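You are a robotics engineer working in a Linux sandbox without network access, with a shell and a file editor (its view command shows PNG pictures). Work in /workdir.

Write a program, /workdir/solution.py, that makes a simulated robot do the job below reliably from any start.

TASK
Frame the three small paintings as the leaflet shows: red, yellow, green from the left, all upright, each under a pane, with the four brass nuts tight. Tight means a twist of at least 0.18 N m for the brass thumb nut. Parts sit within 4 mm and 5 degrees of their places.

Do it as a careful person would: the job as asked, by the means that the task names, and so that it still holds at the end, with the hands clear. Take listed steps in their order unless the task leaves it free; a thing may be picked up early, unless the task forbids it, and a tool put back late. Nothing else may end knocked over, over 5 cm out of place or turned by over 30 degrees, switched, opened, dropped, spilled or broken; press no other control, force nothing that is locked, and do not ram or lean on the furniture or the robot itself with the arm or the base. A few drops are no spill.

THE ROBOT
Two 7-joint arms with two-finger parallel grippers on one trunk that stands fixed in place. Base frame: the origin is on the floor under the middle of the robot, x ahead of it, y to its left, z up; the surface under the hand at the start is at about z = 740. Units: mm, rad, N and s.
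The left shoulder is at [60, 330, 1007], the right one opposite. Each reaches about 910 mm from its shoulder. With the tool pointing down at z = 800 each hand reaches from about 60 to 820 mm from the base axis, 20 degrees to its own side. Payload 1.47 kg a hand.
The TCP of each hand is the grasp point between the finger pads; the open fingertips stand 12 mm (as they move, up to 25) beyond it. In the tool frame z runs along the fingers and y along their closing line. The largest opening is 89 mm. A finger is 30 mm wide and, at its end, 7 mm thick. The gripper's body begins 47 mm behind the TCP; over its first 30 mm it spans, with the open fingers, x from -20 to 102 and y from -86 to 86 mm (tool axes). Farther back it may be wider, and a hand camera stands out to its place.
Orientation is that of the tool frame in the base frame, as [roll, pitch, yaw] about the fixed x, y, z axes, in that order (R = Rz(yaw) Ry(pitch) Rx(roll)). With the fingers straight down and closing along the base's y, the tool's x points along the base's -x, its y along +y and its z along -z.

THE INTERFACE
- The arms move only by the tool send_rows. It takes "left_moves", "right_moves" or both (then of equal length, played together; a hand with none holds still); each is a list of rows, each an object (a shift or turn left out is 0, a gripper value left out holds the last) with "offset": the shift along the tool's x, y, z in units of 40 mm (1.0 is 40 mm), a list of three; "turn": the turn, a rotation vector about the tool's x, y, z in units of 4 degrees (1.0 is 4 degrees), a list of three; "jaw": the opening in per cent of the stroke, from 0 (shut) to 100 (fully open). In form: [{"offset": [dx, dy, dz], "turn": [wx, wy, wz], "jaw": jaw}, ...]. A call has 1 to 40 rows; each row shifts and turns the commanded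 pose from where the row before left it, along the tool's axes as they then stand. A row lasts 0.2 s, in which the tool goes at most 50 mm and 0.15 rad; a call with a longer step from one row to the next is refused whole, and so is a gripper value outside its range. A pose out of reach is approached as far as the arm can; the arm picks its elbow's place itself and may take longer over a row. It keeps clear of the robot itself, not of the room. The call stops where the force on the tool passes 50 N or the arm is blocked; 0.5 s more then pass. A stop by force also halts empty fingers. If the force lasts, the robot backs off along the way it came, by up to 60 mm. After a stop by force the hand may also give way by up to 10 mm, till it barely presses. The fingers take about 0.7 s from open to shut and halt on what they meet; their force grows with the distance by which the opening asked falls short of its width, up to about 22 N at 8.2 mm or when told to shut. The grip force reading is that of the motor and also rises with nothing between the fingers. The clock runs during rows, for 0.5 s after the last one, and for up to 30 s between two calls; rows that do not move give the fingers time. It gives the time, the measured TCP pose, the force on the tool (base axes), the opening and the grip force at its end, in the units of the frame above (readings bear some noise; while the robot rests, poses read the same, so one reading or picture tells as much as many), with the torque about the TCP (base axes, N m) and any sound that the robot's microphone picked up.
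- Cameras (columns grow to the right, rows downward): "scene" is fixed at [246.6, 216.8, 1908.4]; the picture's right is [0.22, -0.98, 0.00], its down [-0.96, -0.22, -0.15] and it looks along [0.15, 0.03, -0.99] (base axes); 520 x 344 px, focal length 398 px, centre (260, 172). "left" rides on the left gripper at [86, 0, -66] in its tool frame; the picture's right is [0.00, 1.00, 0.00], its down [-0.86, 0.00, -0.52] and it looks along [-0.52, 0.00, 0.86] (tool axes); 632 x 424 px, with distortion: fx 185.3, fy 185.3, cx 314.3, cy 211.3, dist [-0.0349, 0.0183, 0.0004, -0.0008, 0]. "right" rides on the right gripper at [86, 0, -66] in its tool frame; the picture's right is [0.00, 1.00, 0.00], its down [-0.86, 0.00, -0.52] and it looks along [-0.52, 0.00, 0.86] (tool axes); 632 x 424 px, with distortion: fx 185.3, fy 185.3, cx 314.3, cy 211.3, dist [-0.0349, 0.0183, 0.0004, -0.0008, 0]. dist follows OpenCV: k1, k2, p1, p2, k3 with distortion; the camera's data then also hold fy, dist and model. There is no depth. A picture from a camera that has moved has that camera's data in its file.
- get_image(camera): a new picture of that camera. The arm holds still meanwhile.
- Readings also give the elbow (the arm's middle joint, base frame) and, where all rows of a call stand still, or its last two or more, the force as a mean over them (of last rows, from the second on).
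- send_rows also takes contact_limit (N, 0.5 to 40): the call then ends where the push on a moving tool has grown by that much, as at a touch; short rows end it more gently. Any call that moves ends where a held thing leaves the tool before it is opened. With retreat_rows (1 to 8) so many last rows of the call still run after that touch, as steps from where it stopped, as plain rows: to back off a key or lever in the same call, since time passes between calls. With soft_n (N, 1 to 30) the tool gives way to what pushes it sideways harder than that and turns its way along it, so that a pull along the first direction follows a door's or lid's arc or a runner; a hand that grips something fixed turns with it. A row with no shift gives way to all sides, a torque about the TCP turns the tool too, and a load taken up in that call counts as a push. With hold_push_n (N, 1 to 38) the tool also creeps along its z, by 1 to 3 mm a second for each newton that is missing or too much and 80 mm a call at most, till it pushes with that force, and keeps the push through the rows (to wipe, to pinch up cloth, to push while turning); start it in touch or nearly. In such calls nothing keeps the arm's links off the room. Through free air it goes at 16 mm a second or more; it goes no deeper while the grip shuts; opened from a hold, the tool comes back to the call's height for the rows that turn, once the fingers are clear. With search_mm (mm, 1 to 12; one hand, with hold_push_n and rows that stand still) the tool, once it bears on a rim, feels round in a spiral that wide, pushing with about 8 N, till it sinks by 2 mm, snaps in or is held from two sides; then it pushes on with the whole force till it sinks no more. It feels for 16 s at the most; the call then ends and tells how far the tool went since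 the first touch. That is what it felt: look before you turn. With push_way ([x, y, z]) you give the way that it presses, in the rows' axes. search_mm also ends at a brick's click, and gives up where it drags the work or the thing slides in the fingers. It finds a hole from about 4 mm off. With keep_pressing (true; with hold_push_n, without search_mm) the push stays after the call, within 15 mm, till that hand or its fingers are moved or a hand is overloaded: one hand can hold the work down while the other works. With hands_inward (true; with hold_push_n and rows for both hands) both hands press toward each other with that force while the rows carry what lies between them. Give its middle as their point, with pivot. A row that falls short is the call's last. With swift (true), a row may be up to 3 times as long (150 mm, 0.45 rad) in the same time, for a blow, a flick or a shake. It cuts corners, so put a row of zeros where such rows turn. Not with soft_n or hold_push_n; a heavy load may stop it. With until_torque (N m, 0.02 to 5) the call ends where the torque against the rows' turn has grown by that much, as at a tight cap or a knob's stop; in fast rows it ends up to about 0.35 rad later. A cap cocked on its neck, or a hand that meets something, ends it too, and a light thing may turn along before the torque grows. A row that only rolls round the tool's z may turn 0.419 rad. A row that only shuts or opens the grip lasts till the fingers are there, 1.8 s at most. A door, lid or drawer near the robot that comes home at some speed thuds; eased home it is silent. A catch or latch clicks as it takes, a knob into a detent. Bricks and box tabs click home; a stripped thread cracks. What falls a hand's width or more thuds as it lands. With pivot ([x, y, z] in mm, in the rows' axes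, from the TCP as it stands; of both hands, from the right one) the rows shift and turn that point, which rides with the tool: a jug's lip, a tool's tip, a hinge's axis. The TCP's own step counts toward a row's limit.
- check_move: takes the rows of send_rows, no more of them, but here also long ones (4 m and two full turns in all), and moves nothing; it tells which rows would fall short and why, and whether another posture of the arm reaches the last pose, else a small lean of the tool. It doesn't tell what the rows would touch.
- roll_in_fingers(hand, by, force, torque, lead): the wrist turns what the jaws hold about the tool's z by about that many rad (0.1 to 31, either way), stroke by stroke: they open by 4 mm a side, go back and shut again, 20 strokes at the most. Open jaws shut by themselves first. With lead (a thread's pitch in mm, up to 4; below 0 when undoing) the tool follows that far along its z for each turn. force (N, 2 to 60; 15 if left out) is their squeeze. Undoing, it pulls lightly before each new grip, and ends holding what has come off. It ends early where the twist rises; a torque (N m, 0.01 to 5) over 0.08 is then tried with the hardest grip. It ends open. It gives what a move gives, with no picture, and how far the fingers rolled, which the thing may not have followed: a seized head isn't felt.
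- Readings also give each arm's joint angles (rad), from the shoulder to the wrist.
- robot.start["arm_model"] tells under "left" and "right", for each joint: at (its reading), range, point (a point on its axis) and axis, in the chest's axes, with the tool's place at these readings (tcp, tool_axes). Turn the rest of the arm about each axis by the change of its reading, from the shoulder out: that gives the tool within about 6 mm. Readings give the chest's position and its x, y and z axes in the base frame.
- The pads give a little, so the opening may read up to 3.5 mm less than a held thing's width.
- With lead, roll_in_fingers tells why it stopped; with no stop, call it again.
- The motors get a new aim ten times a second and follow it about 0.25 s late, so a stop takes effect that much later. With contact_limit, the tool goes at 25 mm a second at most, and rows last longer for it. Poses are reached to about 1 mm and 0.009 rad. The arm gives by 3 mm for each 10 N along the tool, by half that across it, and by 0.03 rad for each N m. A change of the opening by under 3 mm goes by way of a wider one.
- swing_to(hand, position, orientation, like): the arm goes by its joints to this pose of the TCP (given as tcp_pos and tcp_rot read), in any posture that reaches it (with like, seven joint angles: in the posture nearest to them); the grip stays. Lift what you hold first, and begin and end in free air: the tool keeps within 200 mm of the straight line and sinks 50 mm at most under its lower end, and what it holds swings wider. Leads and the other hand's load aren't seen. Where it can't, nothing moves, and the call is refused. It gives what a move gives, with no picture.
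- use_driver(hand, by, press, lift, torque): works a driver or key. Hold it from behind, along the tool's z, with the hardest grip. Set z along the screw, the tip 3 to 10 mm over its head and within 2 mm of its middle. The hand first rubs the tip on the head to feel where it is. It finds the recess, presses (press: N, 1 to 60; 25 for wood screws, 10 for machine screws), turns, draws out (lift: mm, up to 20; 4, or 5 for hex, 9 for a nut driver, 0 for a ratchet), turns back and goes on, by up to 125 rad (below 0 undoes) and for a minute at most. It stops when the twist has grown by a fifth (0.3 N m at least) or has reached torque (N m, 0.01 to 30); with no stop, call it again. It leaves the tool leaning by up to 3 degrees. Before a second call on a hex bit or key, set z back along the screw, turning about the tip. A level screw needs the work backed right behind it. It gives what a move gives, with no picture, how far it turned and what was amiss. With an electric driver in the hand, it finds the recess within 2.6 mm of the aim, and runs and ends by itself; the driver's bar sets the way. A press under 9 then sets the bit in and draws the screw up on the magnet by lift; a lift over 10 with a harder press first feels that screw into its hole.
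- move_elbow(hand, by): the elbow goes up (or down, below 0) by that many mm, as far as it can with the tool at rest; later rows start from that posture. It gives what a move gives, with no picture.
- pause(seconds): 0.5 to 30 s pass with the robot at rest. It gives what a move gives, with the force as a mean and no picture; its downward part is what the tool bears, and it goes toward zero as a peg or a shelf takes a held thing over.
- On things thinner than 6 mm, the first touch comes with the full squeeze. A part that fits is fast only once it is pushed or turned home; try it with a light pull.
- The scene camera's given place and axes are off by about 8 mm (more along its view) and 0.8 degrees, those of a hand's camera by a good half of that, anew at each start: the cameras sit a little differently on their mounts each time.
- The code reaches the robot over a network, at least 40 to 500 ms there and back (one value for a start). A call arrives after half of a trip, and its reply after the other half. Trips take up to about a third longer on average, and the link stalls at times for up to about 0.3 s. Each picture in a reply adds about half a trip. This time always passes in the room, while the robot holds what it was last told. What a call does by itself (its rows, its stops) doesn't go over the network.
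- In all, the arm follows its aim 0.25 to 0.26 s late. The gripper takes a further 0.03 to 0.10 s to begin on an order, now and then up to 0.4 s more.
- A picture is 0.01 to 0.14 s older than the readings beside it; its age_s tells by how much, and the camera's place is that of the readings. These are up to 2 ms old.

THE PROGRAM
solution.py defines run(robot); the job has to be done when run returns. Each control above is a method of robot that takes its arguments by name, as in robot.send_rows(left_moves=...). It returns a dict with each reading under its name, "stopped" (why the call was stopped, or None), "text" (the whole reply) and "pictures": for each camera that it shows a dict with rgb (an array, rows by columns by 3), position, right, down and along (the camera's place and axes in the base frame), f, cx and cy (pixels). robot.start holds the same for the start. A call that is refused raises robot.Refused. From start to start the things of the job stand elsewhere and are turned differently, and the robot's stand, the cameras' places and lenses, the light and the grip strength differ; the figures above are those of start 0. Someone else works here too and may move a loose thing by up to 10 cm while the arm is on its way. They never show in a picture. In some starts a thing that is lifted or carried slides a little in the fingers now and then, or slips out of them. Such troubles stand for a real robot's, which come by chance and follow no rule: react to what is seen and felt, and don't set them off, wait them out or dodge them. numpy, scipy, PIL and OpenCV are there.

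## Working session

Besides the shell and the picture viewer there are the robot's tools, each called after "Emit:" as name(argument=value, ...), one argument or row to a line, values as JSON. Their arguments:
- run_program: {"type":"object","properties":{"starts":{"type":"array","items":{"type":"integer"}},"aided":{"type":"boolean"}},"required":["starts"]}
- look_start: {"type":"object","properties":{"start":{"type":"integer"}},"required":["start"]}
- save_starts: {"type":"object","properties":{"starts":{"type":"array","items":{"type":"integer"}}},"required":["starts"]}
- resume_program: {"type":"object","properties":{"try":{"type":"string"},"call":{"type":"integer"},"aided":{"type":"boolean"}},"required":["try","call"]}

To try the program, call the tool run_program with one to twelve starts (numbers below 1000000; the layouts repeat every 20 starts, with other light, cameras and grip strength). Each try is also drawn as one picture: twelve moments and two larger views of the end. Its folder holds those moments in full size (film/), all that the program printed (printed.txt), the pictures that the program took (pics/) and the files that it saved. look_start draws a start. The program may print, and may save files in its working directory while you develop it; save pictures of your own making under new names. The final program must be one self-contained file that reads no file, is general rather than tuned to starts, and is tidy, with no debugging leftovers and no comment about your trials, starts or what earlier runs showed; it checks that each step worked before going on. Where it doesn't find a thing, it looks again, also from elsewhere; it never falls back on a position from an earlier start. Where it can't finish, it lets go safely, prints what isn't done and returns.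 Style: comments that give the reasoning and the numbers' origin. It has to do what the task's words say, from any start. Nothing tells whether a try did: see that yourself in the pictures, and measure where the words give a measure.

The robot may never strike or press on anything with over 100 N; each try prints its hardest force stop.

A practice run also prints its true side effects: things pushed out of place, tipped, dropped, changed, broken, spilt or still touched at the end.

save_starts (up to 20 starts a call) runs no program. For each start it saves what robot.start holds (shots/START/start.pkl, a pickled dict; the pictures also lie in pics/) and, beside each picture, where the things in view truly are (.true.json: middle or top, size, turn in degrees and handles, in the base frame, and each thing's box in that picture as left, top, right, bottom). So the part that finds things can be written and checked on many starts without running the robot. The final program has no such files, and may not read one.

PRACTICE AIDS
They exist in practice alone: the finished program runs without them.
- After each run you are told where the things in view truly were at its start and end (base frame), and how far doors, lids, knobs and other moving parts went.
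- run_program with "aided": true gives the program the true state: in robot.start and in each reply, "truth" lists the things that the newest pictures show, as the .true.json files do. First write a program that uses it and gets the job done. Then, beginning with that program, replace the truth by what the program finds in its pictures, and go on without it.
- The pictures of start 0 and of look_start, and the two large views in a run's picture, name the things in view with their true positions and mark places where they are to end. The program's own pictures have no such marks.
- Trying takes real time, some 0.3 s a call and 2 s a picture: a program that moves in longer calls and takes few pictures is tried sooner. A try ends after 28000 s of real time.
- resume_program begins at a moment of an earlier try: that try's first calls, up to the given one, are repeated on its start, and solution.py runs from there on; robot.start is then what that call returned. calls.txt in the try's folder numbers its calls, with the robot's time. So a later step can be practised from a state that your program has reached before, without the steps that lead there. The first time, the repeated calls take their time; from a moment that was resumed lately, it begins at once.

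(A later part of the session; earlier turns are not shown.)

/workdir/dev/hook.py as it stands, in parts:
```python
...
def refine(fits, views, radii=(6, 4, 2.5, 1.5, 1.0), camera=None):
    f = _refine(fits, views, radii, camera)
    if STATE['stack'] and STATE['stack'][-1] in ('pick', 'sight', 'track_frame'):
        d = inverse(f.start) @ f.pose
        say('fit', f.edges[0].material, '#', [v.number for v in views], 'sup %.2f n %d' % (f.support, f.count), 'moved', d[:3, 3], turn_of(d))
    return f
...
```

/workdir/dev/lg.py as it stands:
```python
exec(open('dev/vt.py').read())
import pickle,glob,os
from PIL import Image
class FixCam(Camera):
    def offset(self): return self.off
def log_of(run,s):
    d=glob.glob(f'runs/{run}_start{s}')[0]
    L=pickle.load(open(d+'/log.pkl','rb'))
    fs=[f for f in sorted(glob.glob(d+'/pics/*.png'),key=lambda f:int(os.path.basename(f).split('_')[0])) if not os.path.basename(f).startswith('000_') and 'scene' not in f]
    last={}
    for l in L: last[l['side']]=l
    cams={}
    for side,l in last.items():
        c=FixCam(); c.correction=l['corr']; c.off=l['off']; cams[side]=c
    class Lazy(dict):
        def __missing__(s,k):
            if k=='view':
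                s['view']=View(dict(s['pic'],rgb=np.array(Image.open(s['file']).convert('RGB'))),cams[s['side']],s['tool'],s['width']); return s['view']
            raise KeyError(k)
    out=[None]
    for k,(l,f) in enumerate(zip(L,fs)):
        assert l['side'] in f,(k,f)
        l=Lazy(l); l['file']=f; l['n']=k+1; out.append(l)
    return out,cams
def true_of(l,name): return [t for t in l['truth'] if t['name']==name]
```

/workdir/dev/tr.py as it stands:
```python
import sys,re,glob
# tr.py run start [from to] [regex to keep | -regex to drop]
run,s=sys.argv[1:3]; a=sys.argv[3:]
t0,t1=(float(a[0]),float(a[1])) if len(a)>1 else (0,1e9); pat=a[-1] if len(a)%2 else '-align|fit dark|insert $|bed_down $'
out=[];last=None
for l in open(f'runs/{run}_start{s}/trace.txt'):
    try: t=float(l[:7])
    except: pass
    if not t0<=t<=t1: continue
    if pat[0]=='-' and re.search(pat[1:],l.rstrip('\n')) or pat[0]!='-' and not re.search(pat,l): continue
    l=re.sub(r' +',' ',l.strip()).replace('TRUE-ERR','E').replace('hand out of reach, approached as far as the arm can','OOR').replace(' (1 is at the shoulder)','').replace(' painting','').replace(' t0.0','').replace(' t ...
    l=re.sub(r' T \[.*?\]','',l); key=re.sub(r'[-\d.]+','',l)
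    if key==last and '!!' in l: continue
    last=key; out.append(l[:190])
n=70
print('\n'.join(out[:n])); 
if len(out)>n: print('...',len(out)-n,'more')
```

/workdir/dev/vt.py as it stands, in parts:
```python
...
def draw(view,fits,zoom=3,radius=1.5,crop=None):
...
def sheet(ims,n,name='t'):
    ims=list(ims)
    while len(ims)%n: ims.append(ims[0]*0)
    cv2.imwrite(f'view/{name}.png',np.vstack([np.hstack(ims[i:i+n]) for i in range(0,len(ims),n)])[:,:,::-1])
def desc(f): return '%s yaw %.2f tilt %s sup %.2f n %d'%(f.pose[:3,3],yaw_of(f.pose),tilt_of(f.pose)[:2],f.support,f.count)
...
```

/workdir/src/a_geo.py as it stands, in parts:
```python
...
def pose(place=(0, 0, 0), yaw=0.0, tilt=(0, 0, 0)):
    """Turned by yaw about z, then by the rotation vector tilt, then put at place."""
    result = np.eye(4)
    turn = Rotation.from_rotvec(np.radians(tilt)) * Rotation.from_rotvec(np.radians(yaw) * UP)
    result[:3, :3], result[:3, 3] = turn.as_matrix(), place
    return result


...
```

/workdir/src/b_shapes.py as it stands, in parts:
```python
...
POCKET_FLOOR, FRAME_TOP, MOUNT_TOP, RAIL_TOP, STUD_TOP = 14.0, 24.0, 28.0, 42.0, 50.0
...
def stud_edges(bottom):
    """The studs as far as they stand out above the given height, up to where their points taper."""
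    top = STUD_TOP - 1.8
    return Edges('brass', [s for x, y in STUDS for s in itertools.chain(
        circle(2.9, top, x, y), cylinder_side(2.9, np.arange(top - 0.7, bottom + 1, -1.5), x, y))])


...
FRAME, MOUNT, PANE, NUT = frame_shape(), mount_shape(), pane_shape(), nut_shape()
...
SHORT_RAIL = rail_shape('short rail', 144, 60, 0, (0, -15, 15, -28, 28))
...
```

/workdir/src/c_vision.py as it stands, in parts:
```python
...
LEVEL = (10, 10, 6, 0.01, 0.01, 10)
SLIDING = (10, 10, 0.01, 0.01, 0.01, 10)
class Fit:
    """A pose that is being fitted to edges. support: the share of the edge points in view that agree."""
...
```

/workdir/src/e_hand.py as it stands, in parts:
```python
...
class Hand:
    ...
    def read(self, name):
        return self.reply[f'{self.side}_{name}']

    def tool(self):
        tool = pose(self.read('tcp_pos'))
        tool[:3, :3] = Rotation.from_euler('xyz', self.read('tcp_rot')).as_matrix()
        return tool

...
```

View /workdir/view/t.png

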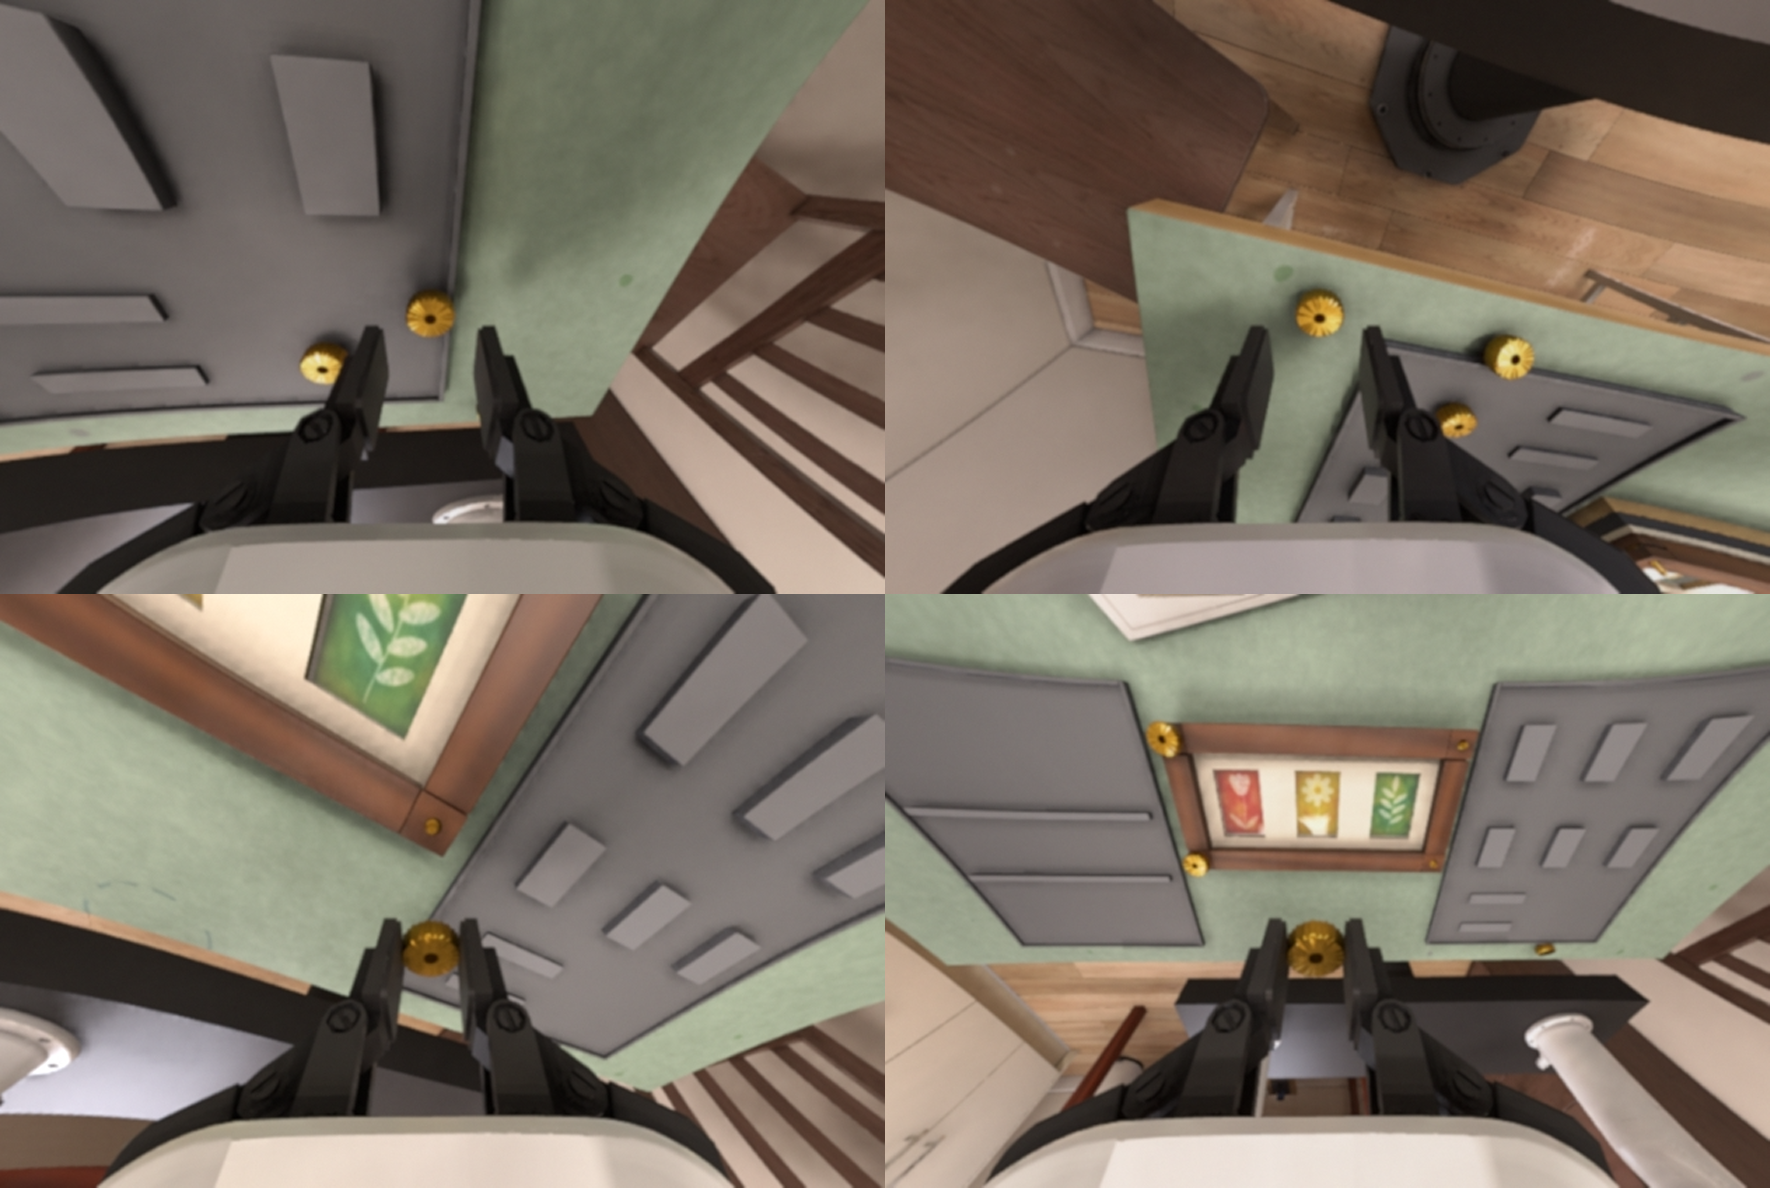

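```bash
cd /workdir; python dev/tr.py 016 9 1200 1216 'fit|track|sight'; python dev/tr.py 016 9 780 792 'fit|track|sight'; python dev/tr.py 016 9 1005 1020 'fit|track|sight'; echo; python dev/tr.py 016 0 0 3000 'fill|TROUBLE|NOT' | cut -c1-100 | head -50
```

```text
1207.8 fit brass # [91] sup 0.62 n 20 moved [-0.14 -0.04 -0.24] [ 0.19 -0.86 -0. ]
1207.8 fit ivory # [91] sup 1.00 n 9 moved [-1.17 -0. 0. ] [ 0. -0. 0.67]
1207.8 track_frame -> False (540.5 184.0 740.1 y-91.3) E [ 0.5 -1. 0.1] yaw -0.3
1213.4 fit brass # [93] sup 0.66 n 21 moved [ 0. 0.02 -0.25] [ 0.14 -0.28 -0. ]
1213.4 fit ivory # [93] sup 0.90 n 9 moved [-1.17 -0.09 0. ] [-0. -0. 1.57]
1213.4 track_frame -> False (537.5 184.0 740.1 y-92.4) E [-2.5 -1. 0.1] yaw -1.4
784.2 fit brass # [83] sup 0.77 n 24 moved [-0.02 -0.06 -0.23] [ 0.11 -1.01 -0. ]
784.2 fit ivory # [83] sup 0.96 n 48 moved [ 0.21 -1.11 0. ] [ 0. -0. -0.19]
784.2 fit brass # [83] sup 0.62 n 26 moved [-0.26 -0.22 0. ] [ 0. 0. -0.17]
784.2 track_frame -> True (540.4 183.4 740.1 y-91.4) E [-0.6 0.4 0.1] yaw -0.4
784.2 sight -> (459.3 279.9 811.8 y58.9 t1.2) E [ 0.2 -0.2 -0.2] yaw 0.0 tilt 2 elbow [109.1, 328.3, 1303.2]
1010.0 fit brass # [87] sup 0.81 n 25 moved [ 0.51 0.03 -0.23] [-0.14 -1.58 -0. ]
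1010.0 fit ivory # [87] sup 1.00 n 26 moved [ 0.09 -1.39 0. ] [ 0. -0. 0.]
1010.0 fit brass # [87] sup 1.00 n 15 moved [-0.59 0.06 -0. ] [-0. -0. 0.08]
1010.0 track_frame -> True (540.5 184.0 740.1 y-91.3) E [-0.5 1. 0.1] yaw -0.3
1010.0 sight -> (602.6 269.3 807.5 y-91.4 t1.4) E [-0.4 -0.6 -0.6] yaw 0.0 tilt 1 elbow [213.5, 213.9, 1233.0]

64.2 fill ===== red [-82. 0. 14.]
131.3 fill ===== yellow [ 0. 0. 14.]
175.8 fill ===== green [82. 0. 14.]
249.9 fill ===== pane [ 0. 0. 20.]
303.7 fill ===== pane [-82. 0. 20.]
370.5 fill ===== pane [82. 0. 20.]
425.1 fill ===== window mount [ 0. 0. 24.]
483.6 fill ===== short rail [-133. 0. 28.]
528.0 fill ===== short rail [133. 0. 28.]
586.8 fill ===== long rail [ 0. -60. 28.]
636.7 fill ===== long rail [ 0. 60. 28.]
675.8 inspect -> NOT FOUND
712.3 inspect -> NOT FOUND
744.7 inspect -> NOT FOUND
774.6 inspect -> NOT FOUND
814.5 inspect -> NOT FOUND
854.1 inspect -> NOT FOUND
898.6 inspect -> NOT FOUND
935.0 inspect -> NOT FOUND
975.9 inspect -> NOT FOUND
1015.0 TROUBLE a long rail was not where it had been
1015.0 fill ===== long rail [ 0. 60. 28.]
1073.5 TROUBLE the frame is not where it was
1073.5 TROUBLE the frame is not where it was
1073.5 TROUBLE the frame is not where it was
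1083.6 fill ===== long rail [ 0. 60. 28.]
1154.6 TROUBLE the frame is not where it was
1154.6 TROUBLE the frame is not where it was
1154.6 TROUBLE the frame is not where it was
1166.9 fill ===== long rail [ 0. 60. 28.]
1238.2 TROUBLE the frame is not where it was
1238.2 TROUBLE the frame is not where it was
1238.2 TROUBLE the frame is not where it was
1250.2 fill ===== long rail [ 0. 60. 28.]
1315.3 fill ===== nut [-133. -60. 42.]
1378.4 TROUBLE the frame is not where it was
1378.4 TROUBLE the frame is not where it was
1378.4 TROUBLE the frame is not where it was
1388.3 fill ===== nut [-133. -60. 42.]
1452.5 TROUBLE the frame is not where it was
1452.5 TROUBLE the frame is not where it was
1452.5 TROUBLE the frame is not where it was
1462.6 fill ===== nut [-133. -60. 42.]
1527.2 TROUBLE the frame is not where it was
1527.2 TROUBLE the frame is not where it was
1527.2 TROUBLE the frame is not where it was
1537.0 fill ===== nut [-133. -60. 42.]
1601.1 TROUBLE the frame is not where it was
1601.1 TROUBLE the frame is not where it was
1601.1 TROUBLE the frame is not where it was
```

```bash
cd /workdir; python dev/tr.py 016 4 0 3000 'fill|TROUBLE|NOT' | cut -c1-100 | head -40;  python dev/tr.py 016 18 0 3000 'fill|TROUBLE|NOT' | cut -c1-100 | head -40
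```

```text
71.1 fill ===== green [82. 0. 14.]
140.0 fill ===== red [-82. 0. 14.]
192.8 fill ===== yellow [ 0. 0. 14.]
277.9 fill ===== pane [-82. 0. 20.]
345.9 fill ===== pane [ 0. 0. 20.]
414.9 fill ===== pane [82. 0. 20.]
457.0 fill ===== window mount [ 0. 0. 24.]
510.1 fill ===== short rail [-133. 0. 28.]
559.1 fill ===== short rail [133. 0. 28.]
610.3 fill ===== long rail [ 0. -60. 28.]
666.0 fill ===== long rail [ 0. 60. 28.]
737.5 TROUBLE the frame is not where it was
737.5 TROUBLE the frame is not where it was
737.5 TROUBLE the frame is not where it was
746.0 TROUBLE the left hand fell short of where it was sent
746.0 fill ===== long rail [ 0. 60. 28.]
792.8 inspect -> NOT FOUND
828.0 inspect -> NOT FOUND
864.2 inspect -> NOT FOUND
898.7 inspect -> NOT FOUND
934.4 inspect -> NOT FOUND
964.9 inspect -> NOT FOUND
1003.3 inspect -> NOT FOUND
1040.1 inspect -> NOT FOUND
1073.0 inspect -> NOT FOUND
1110.3 inspect -> NOT FOUND
1142.7 inspect -> NOT FOUND
1175.2 inspect -> NOT FOUND
1217.6 inspect -> NOT FOUND
1252.0 inspect -> NOT FOUND
1284.9 inspect -> NOT FOUND
1331.5 inspect -> NOT FOUND
1380.6 inspect -> NOT FOUND
1422.4 inspect -> NOT FOUND
1464.4 inspect -> NOT FOUND
1508.4 inspect -> NOT FOUND
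1545.6 inspect -> NOT FOUND
1592.9 inspect -> NOT FOUND
1627.9 TROUBLE a long rail was not where it had been
1641.8 fill ===== long rail [ 0. 60. 28.]
70.6 fill ===== red [-82. 0. 14.]
141.7 fill ===== yellow [ 0. 0. 14.]
199.6 fill ===== green [82. 0. 14.]
281.8 fill ===== pane [ 0. 0. 20.]
356.6 fill ===== pane [82. 0. 20.]
413.0 fill ===== pane [-82. 0. 20.]
493.7 fill ===== window mount [ 0. 0. 24.]
577.0 TROUBLE the window mount slipped out of the left hand
577.0 TROUBLE the window mount slipped out of the left hand
577.0 TROUBLE the window mount slipped out of the left hand
577.0 fill ===== window mount [ 0. 0. 24.]
704.2 TROUBLE the window mount slipped out of the left hand
704.2 TROUBLE the window mount slipped out of the left hand
704.2 fill ===== window mount [ 0. 0. 24.]
792.5 TROUBLE the window mount slipped out of the left hand
792.5 TROUBLE the window mount slipped out of the left hand
792.5 TROUBLE the window mount slipped out of the left hand
792.5 fill ===== window mount [ 0. 0. 24.]
817.1 inspect -> NOT FOUND
826.9 TROUBLE a window mount was not where it had been
826.9 fill ===== window mount [ 0. 0. 24.]
990.5 TROUBLE the window mount does not go into its place
990.5 TROUBLE the window mount does not go into its place
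993.8 TROUBLE the window mount slipped out of the left hand
993.8 fill ===== window mount [ 0. 0. 24.]
1170.7 TROUBLE the window mount does not go into its place
1170.7 TROUBLE the window mount does not go into its place
```

```bash
cd /workdir; python dev/tr.py 016 18 493 705; 
```

```text
493.7 feel -> left 5.7 of 14.0 tips 763.3 part F [-0.5, 0.4, 1.7] stop
493.7 touch -> 23.3
493.7 fill ===== window mount [ 0. 0. 24.]
493.7 inspect left window mount (528.0 395.0 753.0 y-1.2)
509.2 measure # [49, 50] (526.2 393.4 754.2 y-1.3 t0.2) sup 1.00 n 462 E [-0.9 0.4 0.2] yaw -0.3
509.2 pick left cost 1.2 grip (-41.0 0.0 24.1 y90.0) goal (570.8 126.6 764.0 y89.7) seat j [-0.454, -0.04, 0.267, 2.33, 0.01, 0.857, -1.791]
513.6 fit ivory # [51] sup 1.00 n 123 moved [-0.46 0.26 -0.25] [-0.13 0.03 0. ]
519.5 feel -> left 1.0 of 6.1 tips 755.4 part F [0.0, 0.4, 0.1]
522.0 jaw -> 0: w 35.8 f 28 tips 753.2 F [-0.8, -0.4, 1.2]
528.5 fit ivory # [52] sup 1.00 n 88 moved [-0.22 0.29 0.37] [ 0.1 -0.4 -0.13]
528.5 fit brass # [52] sup 0.54 n 40 moved [ 0. -0. -0.] [-0. 0. 0.]
528.5 track_frame -> True (569.9 122.5 740.0 y-90.4) E [-1.1 -4.5 0. ] yaw 0.6
528.5 sight -> (523.9 127.7 810.7 y89.1 t0.5) E [-1.1 -0.3 -0.3] yaw 0.1 elbow [206.0, 287.8, 1263.5]
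542.5 feel -> left 26.6 of 29.8 tips 789.1 part [571.1 122.8 789.9] F [0.9, -0.5, -0.3] stop
548.3 feel -> left 27.4 of 29.6 tips 789.9 part [569.8 123.3 790.7] F [-0.5, 0.7, -2.3] stop
556.4 feel -> left 26.7 of 29.5 tips 789.1 part [569.4 121.3 789.9] F [0.4, -0.5, 0.5] stop
562.2 feel -> left 26.8 of 29.6 tips 789.2 part [570. 123.3 790. ] F [0.0, -1.2, -1.0] stop
569.3 feel -> left 26.5 of 30.1 tips 789.0 part [569.8 121.6 789.8] F [0.1, 0.7, 0.0] stop
572.9 feel -> left 26.3 of 30.0 tips 788.8 part [570. 121.7 789.6] F [0.4, -0.6, 0.3] stop
577.0 !! left stopped in row 4 (left hand): the held thing left the tool; the commanded pose is now the measured one [] [0.161, 0.372, 0.347, 1.986, -0.164, 0.806, 0.595] (525.8 83.2 835.1 y
577.0 TROUBLE the window mount slipped out of the left hand
577.0 TROUBLE the window mount slipped out of the left hand
577.0 TROUBLE the window mount slipped out of the left hand
577.0 fill ===== window mount [ 0. 0. 24.]
577.0 inspect left window mount (526.5 123.8 748.0 y89.6)
589.6 measure # [53, 54] (523.2 127.5 765.1 y89.9 t3.8) sup 0.38 n 163 E [ -2.9 -2.5 -20.9] yaw -0.1 tilt 17
589.6 measure # [53, 54] (522.9 131.5 771.6 y89.8 t3.8) sup 0.38 n 161 E [ -3. 1.5 -14.4] yaw -0.2 tilt 17
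596.0 measure # [55, 56] (525.1 130.3 785.9 y90.0 t17.2) sup 0.68 n 257 E [-0.3 0.3 -0.2] yaw -0.0 tilt 17
596.0 pick left cost 1.2 grip (-41.0 0.0 24.1 y90.0) goal (569.9 122.5 764.0 y89.6) seat j [0.164, 0.25, 0.372, 2.007, -0.11, 0.911, 0.548]
601.1 fit ivory # [57] sup 0.99 n 121 moved [-0.25 0.24 0.23] [ 0.01 -0.08 0. ]
605.7 feel -> left -0.4 of 7.1 tips 781.8 part F [0.0, 0.0, 1.0]
608.1 jaw -> 0: w 36.1 f 28 tips 780.5 F [0.9, -0.2, 0.2]
612.6 fit ivory # [58] sup 0.99 n 88 moved [-0.28 0.21 -0.3 ] [ 0.08 -0.12 0.02]
612.6 fit brass # [58] sup 0.55 n 47 moved [0.33 0.06 0. ] [ 0. -0. -0.03]
612.6 track_frame -> True (570.0 122.2 740.0 y-90.4) E [-1. -4.8 0. ] yaw 0.6
612.6 sight -> (525.3 124.1 810.7 y89.6 t0.3) E [-0.7 0. -0.3] yaw 0.6 elbow [205.6, 287.8, 1261.5]
625.4 feel -> left 26.0 of 29.1 tips 788.6 part [570.3 121.8 789.4] F [0.2, -0.5, -0.6] stop
632.5 feel -> left 26.3 of 29.8 tips 788.7 part [570.2 121.3 789.5] F [0.4, 0.1, 1.5] stop
640.8 feel -> left 26.6 of 29.5 tips 789.1 part [569.4 121. 789.9] F [0.6, -0.7, -0.2] stop
648.9 feel -> left 26.7 of 30.1 tips 789.0 part [569.6 123.1 789.9] F [0.0, 0.2, 0.1] stop
659.2 feel -> left 26.2 of 29.6 tips 788.7 part [570.1 122.7 789.5] F [-1.0, -0.1, 0.4] stop
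662.7 feel -> left 26.3 of 29.8 tips 788.8 part [569.8 122.3 789.6] F [-0.5, 0.8, -0.1] stop
666.2 fit ivory # [59] sup 1.00 n 88 moved [ 0.04 -0.17 0.41] [-0.1 -0.09 0.12]
666.2 fit brass # [59] sup 0.52 n 43 moved [0.31 0.15 0. ] [-0. -0. 0.01]
666.2 track_frame -> True (570.1 121.9 740.0 y-90.4) E [-0.9 -5.1 0. ] yaw 0.6
666.2 sight -> (524.1 122.5 811.2 y89.7 t0.4) E [-0.9 -0.5 0.2] yaw -0.3 elbow [208.6, 284.6, 1263.2]
674.5 feel -> left 27.2 of 29.4 tips 789.5 part [570. 122. 790.9] F [0.6, 0.6, -0.7] stop
678.2 feel -> left 26.3 of 29.3 tips 788.7 part [570.1 121.4 790. ] F [-0.2, -0.8, 1.6] stop
682.9 feel -> left 26.2 of 28.8 tips 788.8 part [570.6 121.8 789.9] F [-0.2, 0.6, 2.2] stop
686.4 feel -> left 26.2 of 29.4 tips 788.7 part [571. 122.4 789.8] F [-1.0, -0.3, -0.6] stop
690.2 feel -> left 25.8 of 29.9 tips 788.4 part [571.9 120.3 789.5] F [0.6, 0.0, -0.4] stop
696.1 feel -> left 26.2 of 29.0 tips 788.7 part [569. 122.2 789.9] F [0.5, 0.1, 0.0] stop
699.6 fit ivory # [60] sup 0.99 n 87 moved [0.07 0.41 0.28] [ 0.15 -0.13 0.13]
699.6 fit brass # [60] sup 0.55 n 48 moved [-0.02 0.04 -0. ] [-0. 0. -0.01]
699.6 track_frame -> True (570.2 121.9 740.0 y-90.4) E [-0.8 -5.1 0. ] yaw 0.6
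699.6 sight -> (525.9 124.4 812.8 y89.8 t0.3) E [-1.1 -0.6 -0.2] yaw -0.2 elbow [206.8, 282.8, 1262.4]
704.2 !! left stopped in row 2 (left hand): the held thing left the tool; the commanded pose is now the measured one [] [0.218, 0.515, 0.265, 1.81, -0.168, 0.836, 0.55] (570.0 80.0 818.4 y17
704.2 TROUBLE the window mount slipped out of the left hand
704.2 TROUBLE the window mount slipped out of the left hand
704.2 fill ===== window mount [ 0. 0. 24.]
704.2 inspect left window mount (570.3 120.7 748.0 y89.5)
```

```bash
cd /workdir; python dev/tr.py 016 18 0 530 'track_frame|fit dark|fit brass|calib|feel_h|touch|fill|jaw -> (51|75)'
```

```text
21.9 calibrate left
38.6 calibrate -> [2.49 6.11 7.48] [ 0.03 0.19 -0.4 ] (571.0 127.3 740.5 y-90.3) E [0. 0.3 0.5] yaw 0.7
49.3 touch -> 23.5
49.3 feel_height -> [2.61 5.94 7.94] (571.0 127.3 740.0 y-90.3) E [0. 0.3 0. ] yaw 0.7
54.9 calibrate right
70.6 calibrate -> [ 1.73 0.4 -7.08] [-0.57 -0.48 0.47] (571.0 127.0 740.0 y-90.6) E [ 0. -0. 0.] yaw 0.4
70.6 fill ===== red [-82. 0. 14.]
124.4 fit dark # [16] sup 0.84 n 92 moved [-0.08 -0.23 -0. ] [0. 0. 0.31]
124.4 fit brass # [16] sup 0.69 n 129 moved [-0.05 -0.36 -0. ] [0. 0. 0.19]
124.4 track_frame -> True (570.7 127.0 740.0 y-90.4) E [-0.3 0. 0. ] yaw 0.6
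141.7 touch -> 19.6
141.7 fill ===== yellow [ 0. 0. 14.]
181.0 fit dark # [20] sup 0.73 n 121 moved [-0.15 0.14 -0. ] [ 0. 0. -0.19]
181.0 fit brass # [20] sup 0.69 n 218 moved [-0.17 0.13 0. ] [ 0. -0. -0.19]
181.0 track_frame -> True (570.8 127.2 740.0 y-90.6) E [-0.2 0.2 0. ] yaw 0.4
199.6 touch -> 19.5
199.6 fill ===== green [82. 0. 14.]
242.6 fit dark # [24] sup 0.81 n 81 moved [ 0.08 -0.71 0. ] [-0. 0. 0.22]
242.6 fit brass # [24] sup 0.65 n 116 moved [-0.03 -0.68 0. ] [-0. 0. 0.21]
242.6 track_frame -> True (570.1 127.2 740.0 y-90.4) E [-0.9 0.2 0. ] yaw 0.6
258.8 touch -> 19.3
281.8 fill ===== pane [ 0. 0. 20.]
306.5 fit dark # [31] sup 0.77 n 108 moved [ 0.15 0.58 -0. ] [ 0. 0. -0.2]
306.5 fit brass # [31] sup 0.69 n 202 moved [ 0.08 0.58 -0. ] [-0. 0. -0.2]
306.5 track_frame -> True (570.7 127.1 740.0 y-90.6) E [-0.3 0.1 0. ] yaw 0.4
321.0 touch -> 26.7
329.5 jaw -> 51: w 50.9 f 0 tips 764.3 F [-0.2, -0.2, 0.5]
338.2 touch -> 23.2
356.6 fill ===== pane [82. 0. 20.]
379.8 fit dark # [38] sup 0.81 n 95 moved [0.06 0.34 0. ] [-0. 0. -0.03]
379.8 fit brass # [38] sup 0.73 n 145 moved [ 0.06 0.31 -0. ] [0. 0. 0.03]
379.8 track_frame -> True (571.0 127.1 740.0 y-90.6) E [0. 0.1 0. ] yaw 0.4
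397.2 touch -> 23.4
413.0 fill ===== pane [-82. 0. 20.]
478.8 fit dark # [48] sup 0.88 n 92 moved [ 0.36 -0.27 -0. ] [0. 0. 0.21]
478.8 fit brass # [48] sup 0.79 n 144 moved [ 0.5 -0.2 -0. ] [-0. 0. 0.25]
478.8 track_frame -> True (570.8 126.6 740.0 y-90.3) E [-0.2 -0.4 0. ] yaw 0.7
493.7 touch -> 23.3
493.7 fill ===== window mount [ 0. 0. 24.]
528.5 fit dark # [52] sup 0.97 n 39 moved [ 4.07 -0.88 0. ] [-0. 0. -0.05]
528.5 fit brass # [52] sup 0.54 n 40 moved [ 0. -0. -0.] [-0. 0. 0.]
528.5 track_frame -> True (569.9 122.5 740.0 y-90.4) E [-1.1 -4.5 0. ] yaw 0.6
```

```bash
cd /workdir; cat > dev/v1.py <<'E'
exec(open('dev/lg.py').read())
L,cams=log_of('016',18)
l=L[52]; v=l['view']; fr=l['frame']
held=v.tool@l['held'][1]
f=Fit([FRAME.edges[0],stud_edges(FRAME_TOP)],fr,SLIDING,[(held,MOUNT.solid)])
cv2.imwrite('view/t.png',draw(v,[f],3,1.5)[:,:,::-1])
E
python dev/v1.py
```

```text
(no output)
```

View /workdir/view/t.png

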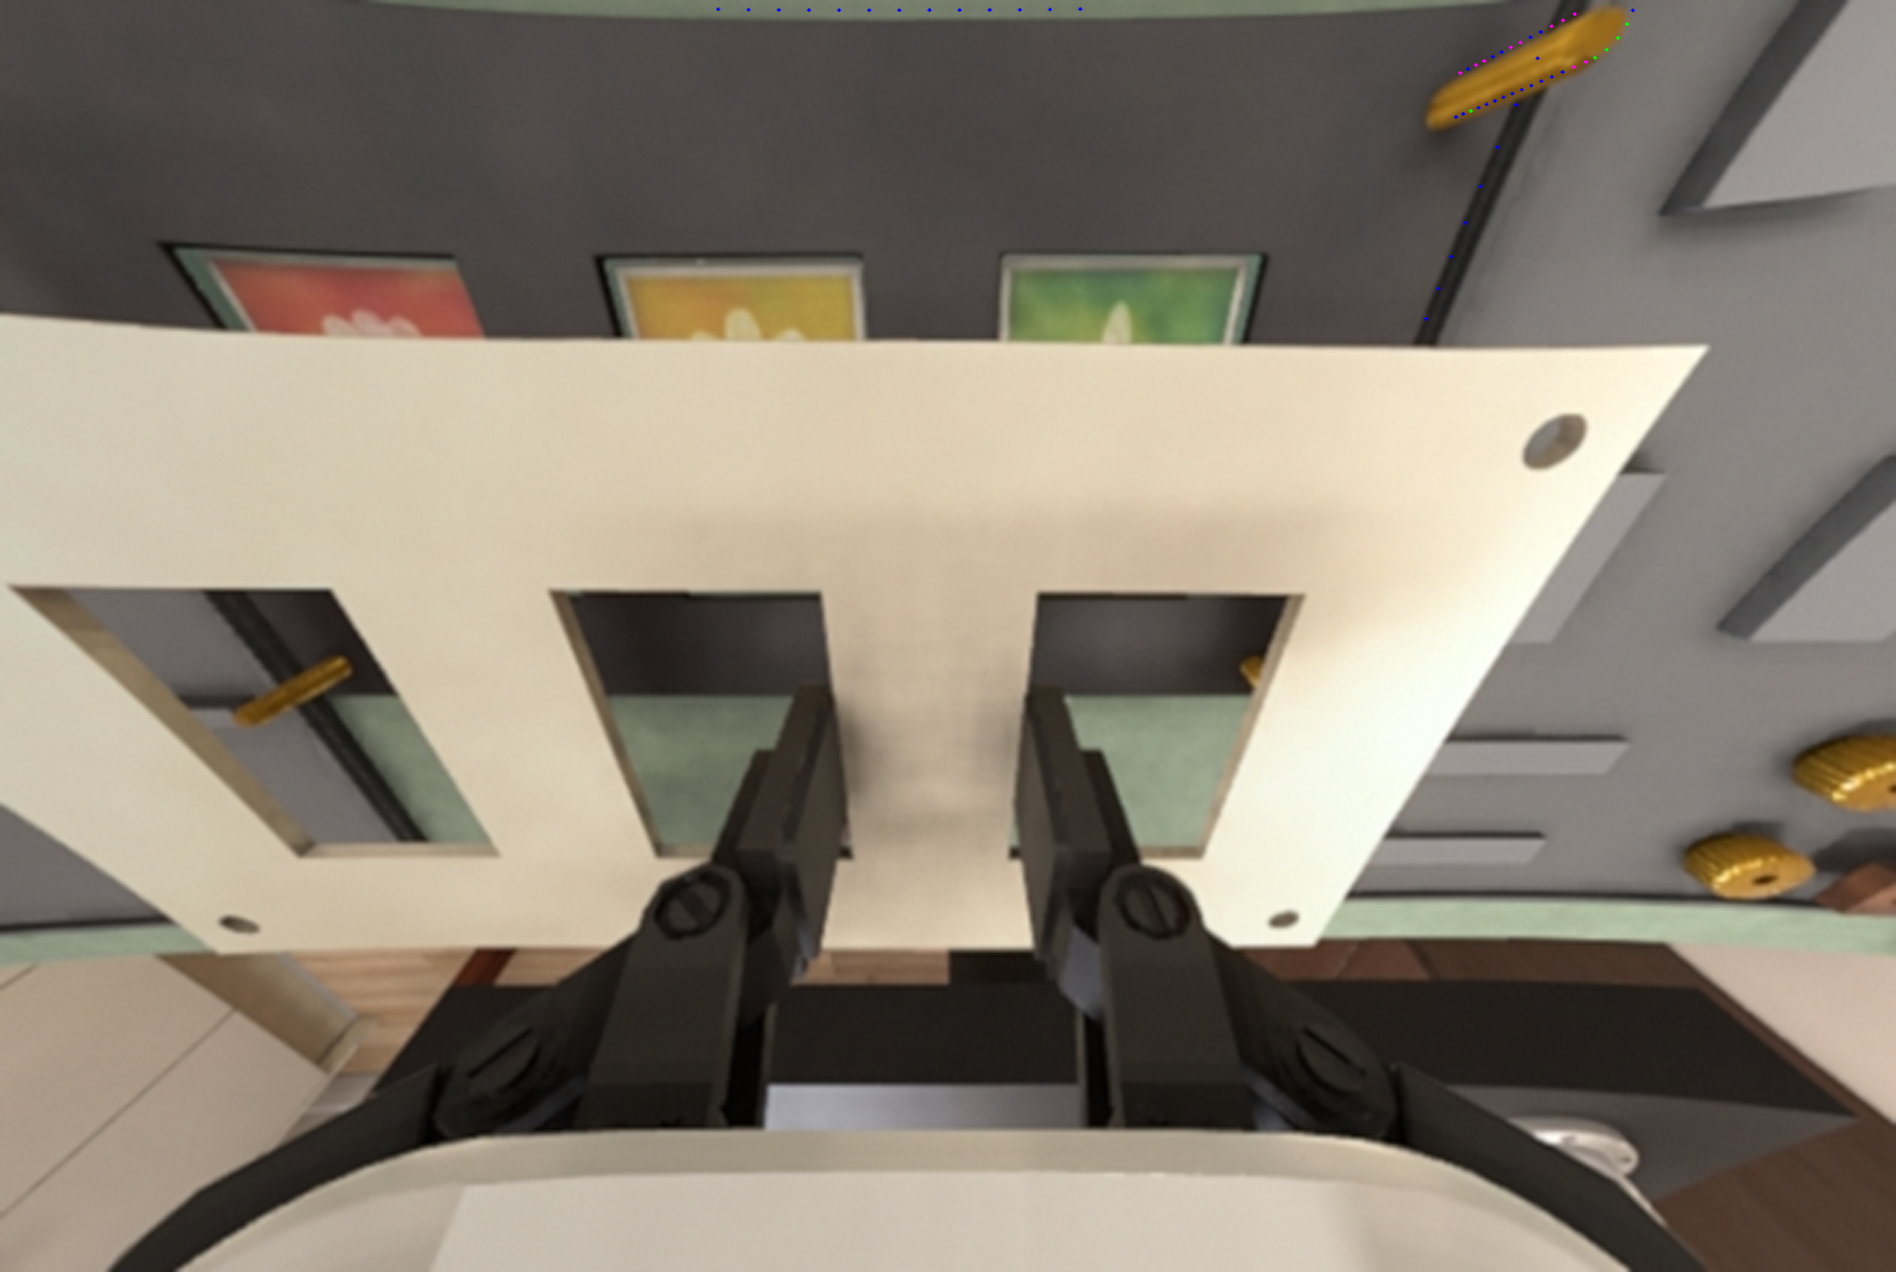

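```bash
cd /workdir; cat > dev/v1.py <<'E'
exec(open('dev/lg.py').read())
L,cams=log_of('016',9)
ims=[]
for ns,g in (((52,53),pose((407.6,-69.8,750),90.1)),((56,57),pose((544,316,769),178.7))):
    V=[L[n]['view'] for n in ns]
    f=refine([Fit(SHORT_RAIL.edges,g,LEVEL)],V,(4,2.5,1.5,1)); print(desc(f), true_of(L[ns[0]],'short frame rail'))
    ims+=[draw(v,[f],4,1.5,(800,700)) for v in V]
sheet(ims,2)
E
python dev/v1.py
```

```text
[407.25 -69.67 749.93] yaw 90.09 tilt [-0. -0.] sup 0.77 n 157 [{'name': 'short frame rail', 'centre': [407.0, -70.0, 757.0], 'size': [144.0, 24.0, 14.0], 'yaw': -90.0, 'tilt': 0, 'foot_top_z': [750.0, 764.0]}, {'name': 'short frame rail', 'centre': [326.0, 115.0, 747.0], 'size': [144.0, 24.0, 14.0], 'yaw': 72.0, 'tilt': 0, 'foot_top_z': [740.0, 754.0]}]
[544.02 317.08 768.13] yaw 178.55 tilt [ 0. -0.] sup 0.57 n 117 [{'name': 'short frame rail', 'centre': [544.0, 317.0, 776.0], 'size': [144.0, 24.0, 14.0], 'yaw': -1.0, 'tilt': 0, 'foot_top_z': [769.0, 783.0]}, {'name': 'short frame rail', 'centre': [326.0, 115.0, 747.0], 'size': [144.0, 24.0, 14.0], 'yaw': 72.0, 'tilt': 0, 'foot_top_z': [740.0, 754.0]}]
```

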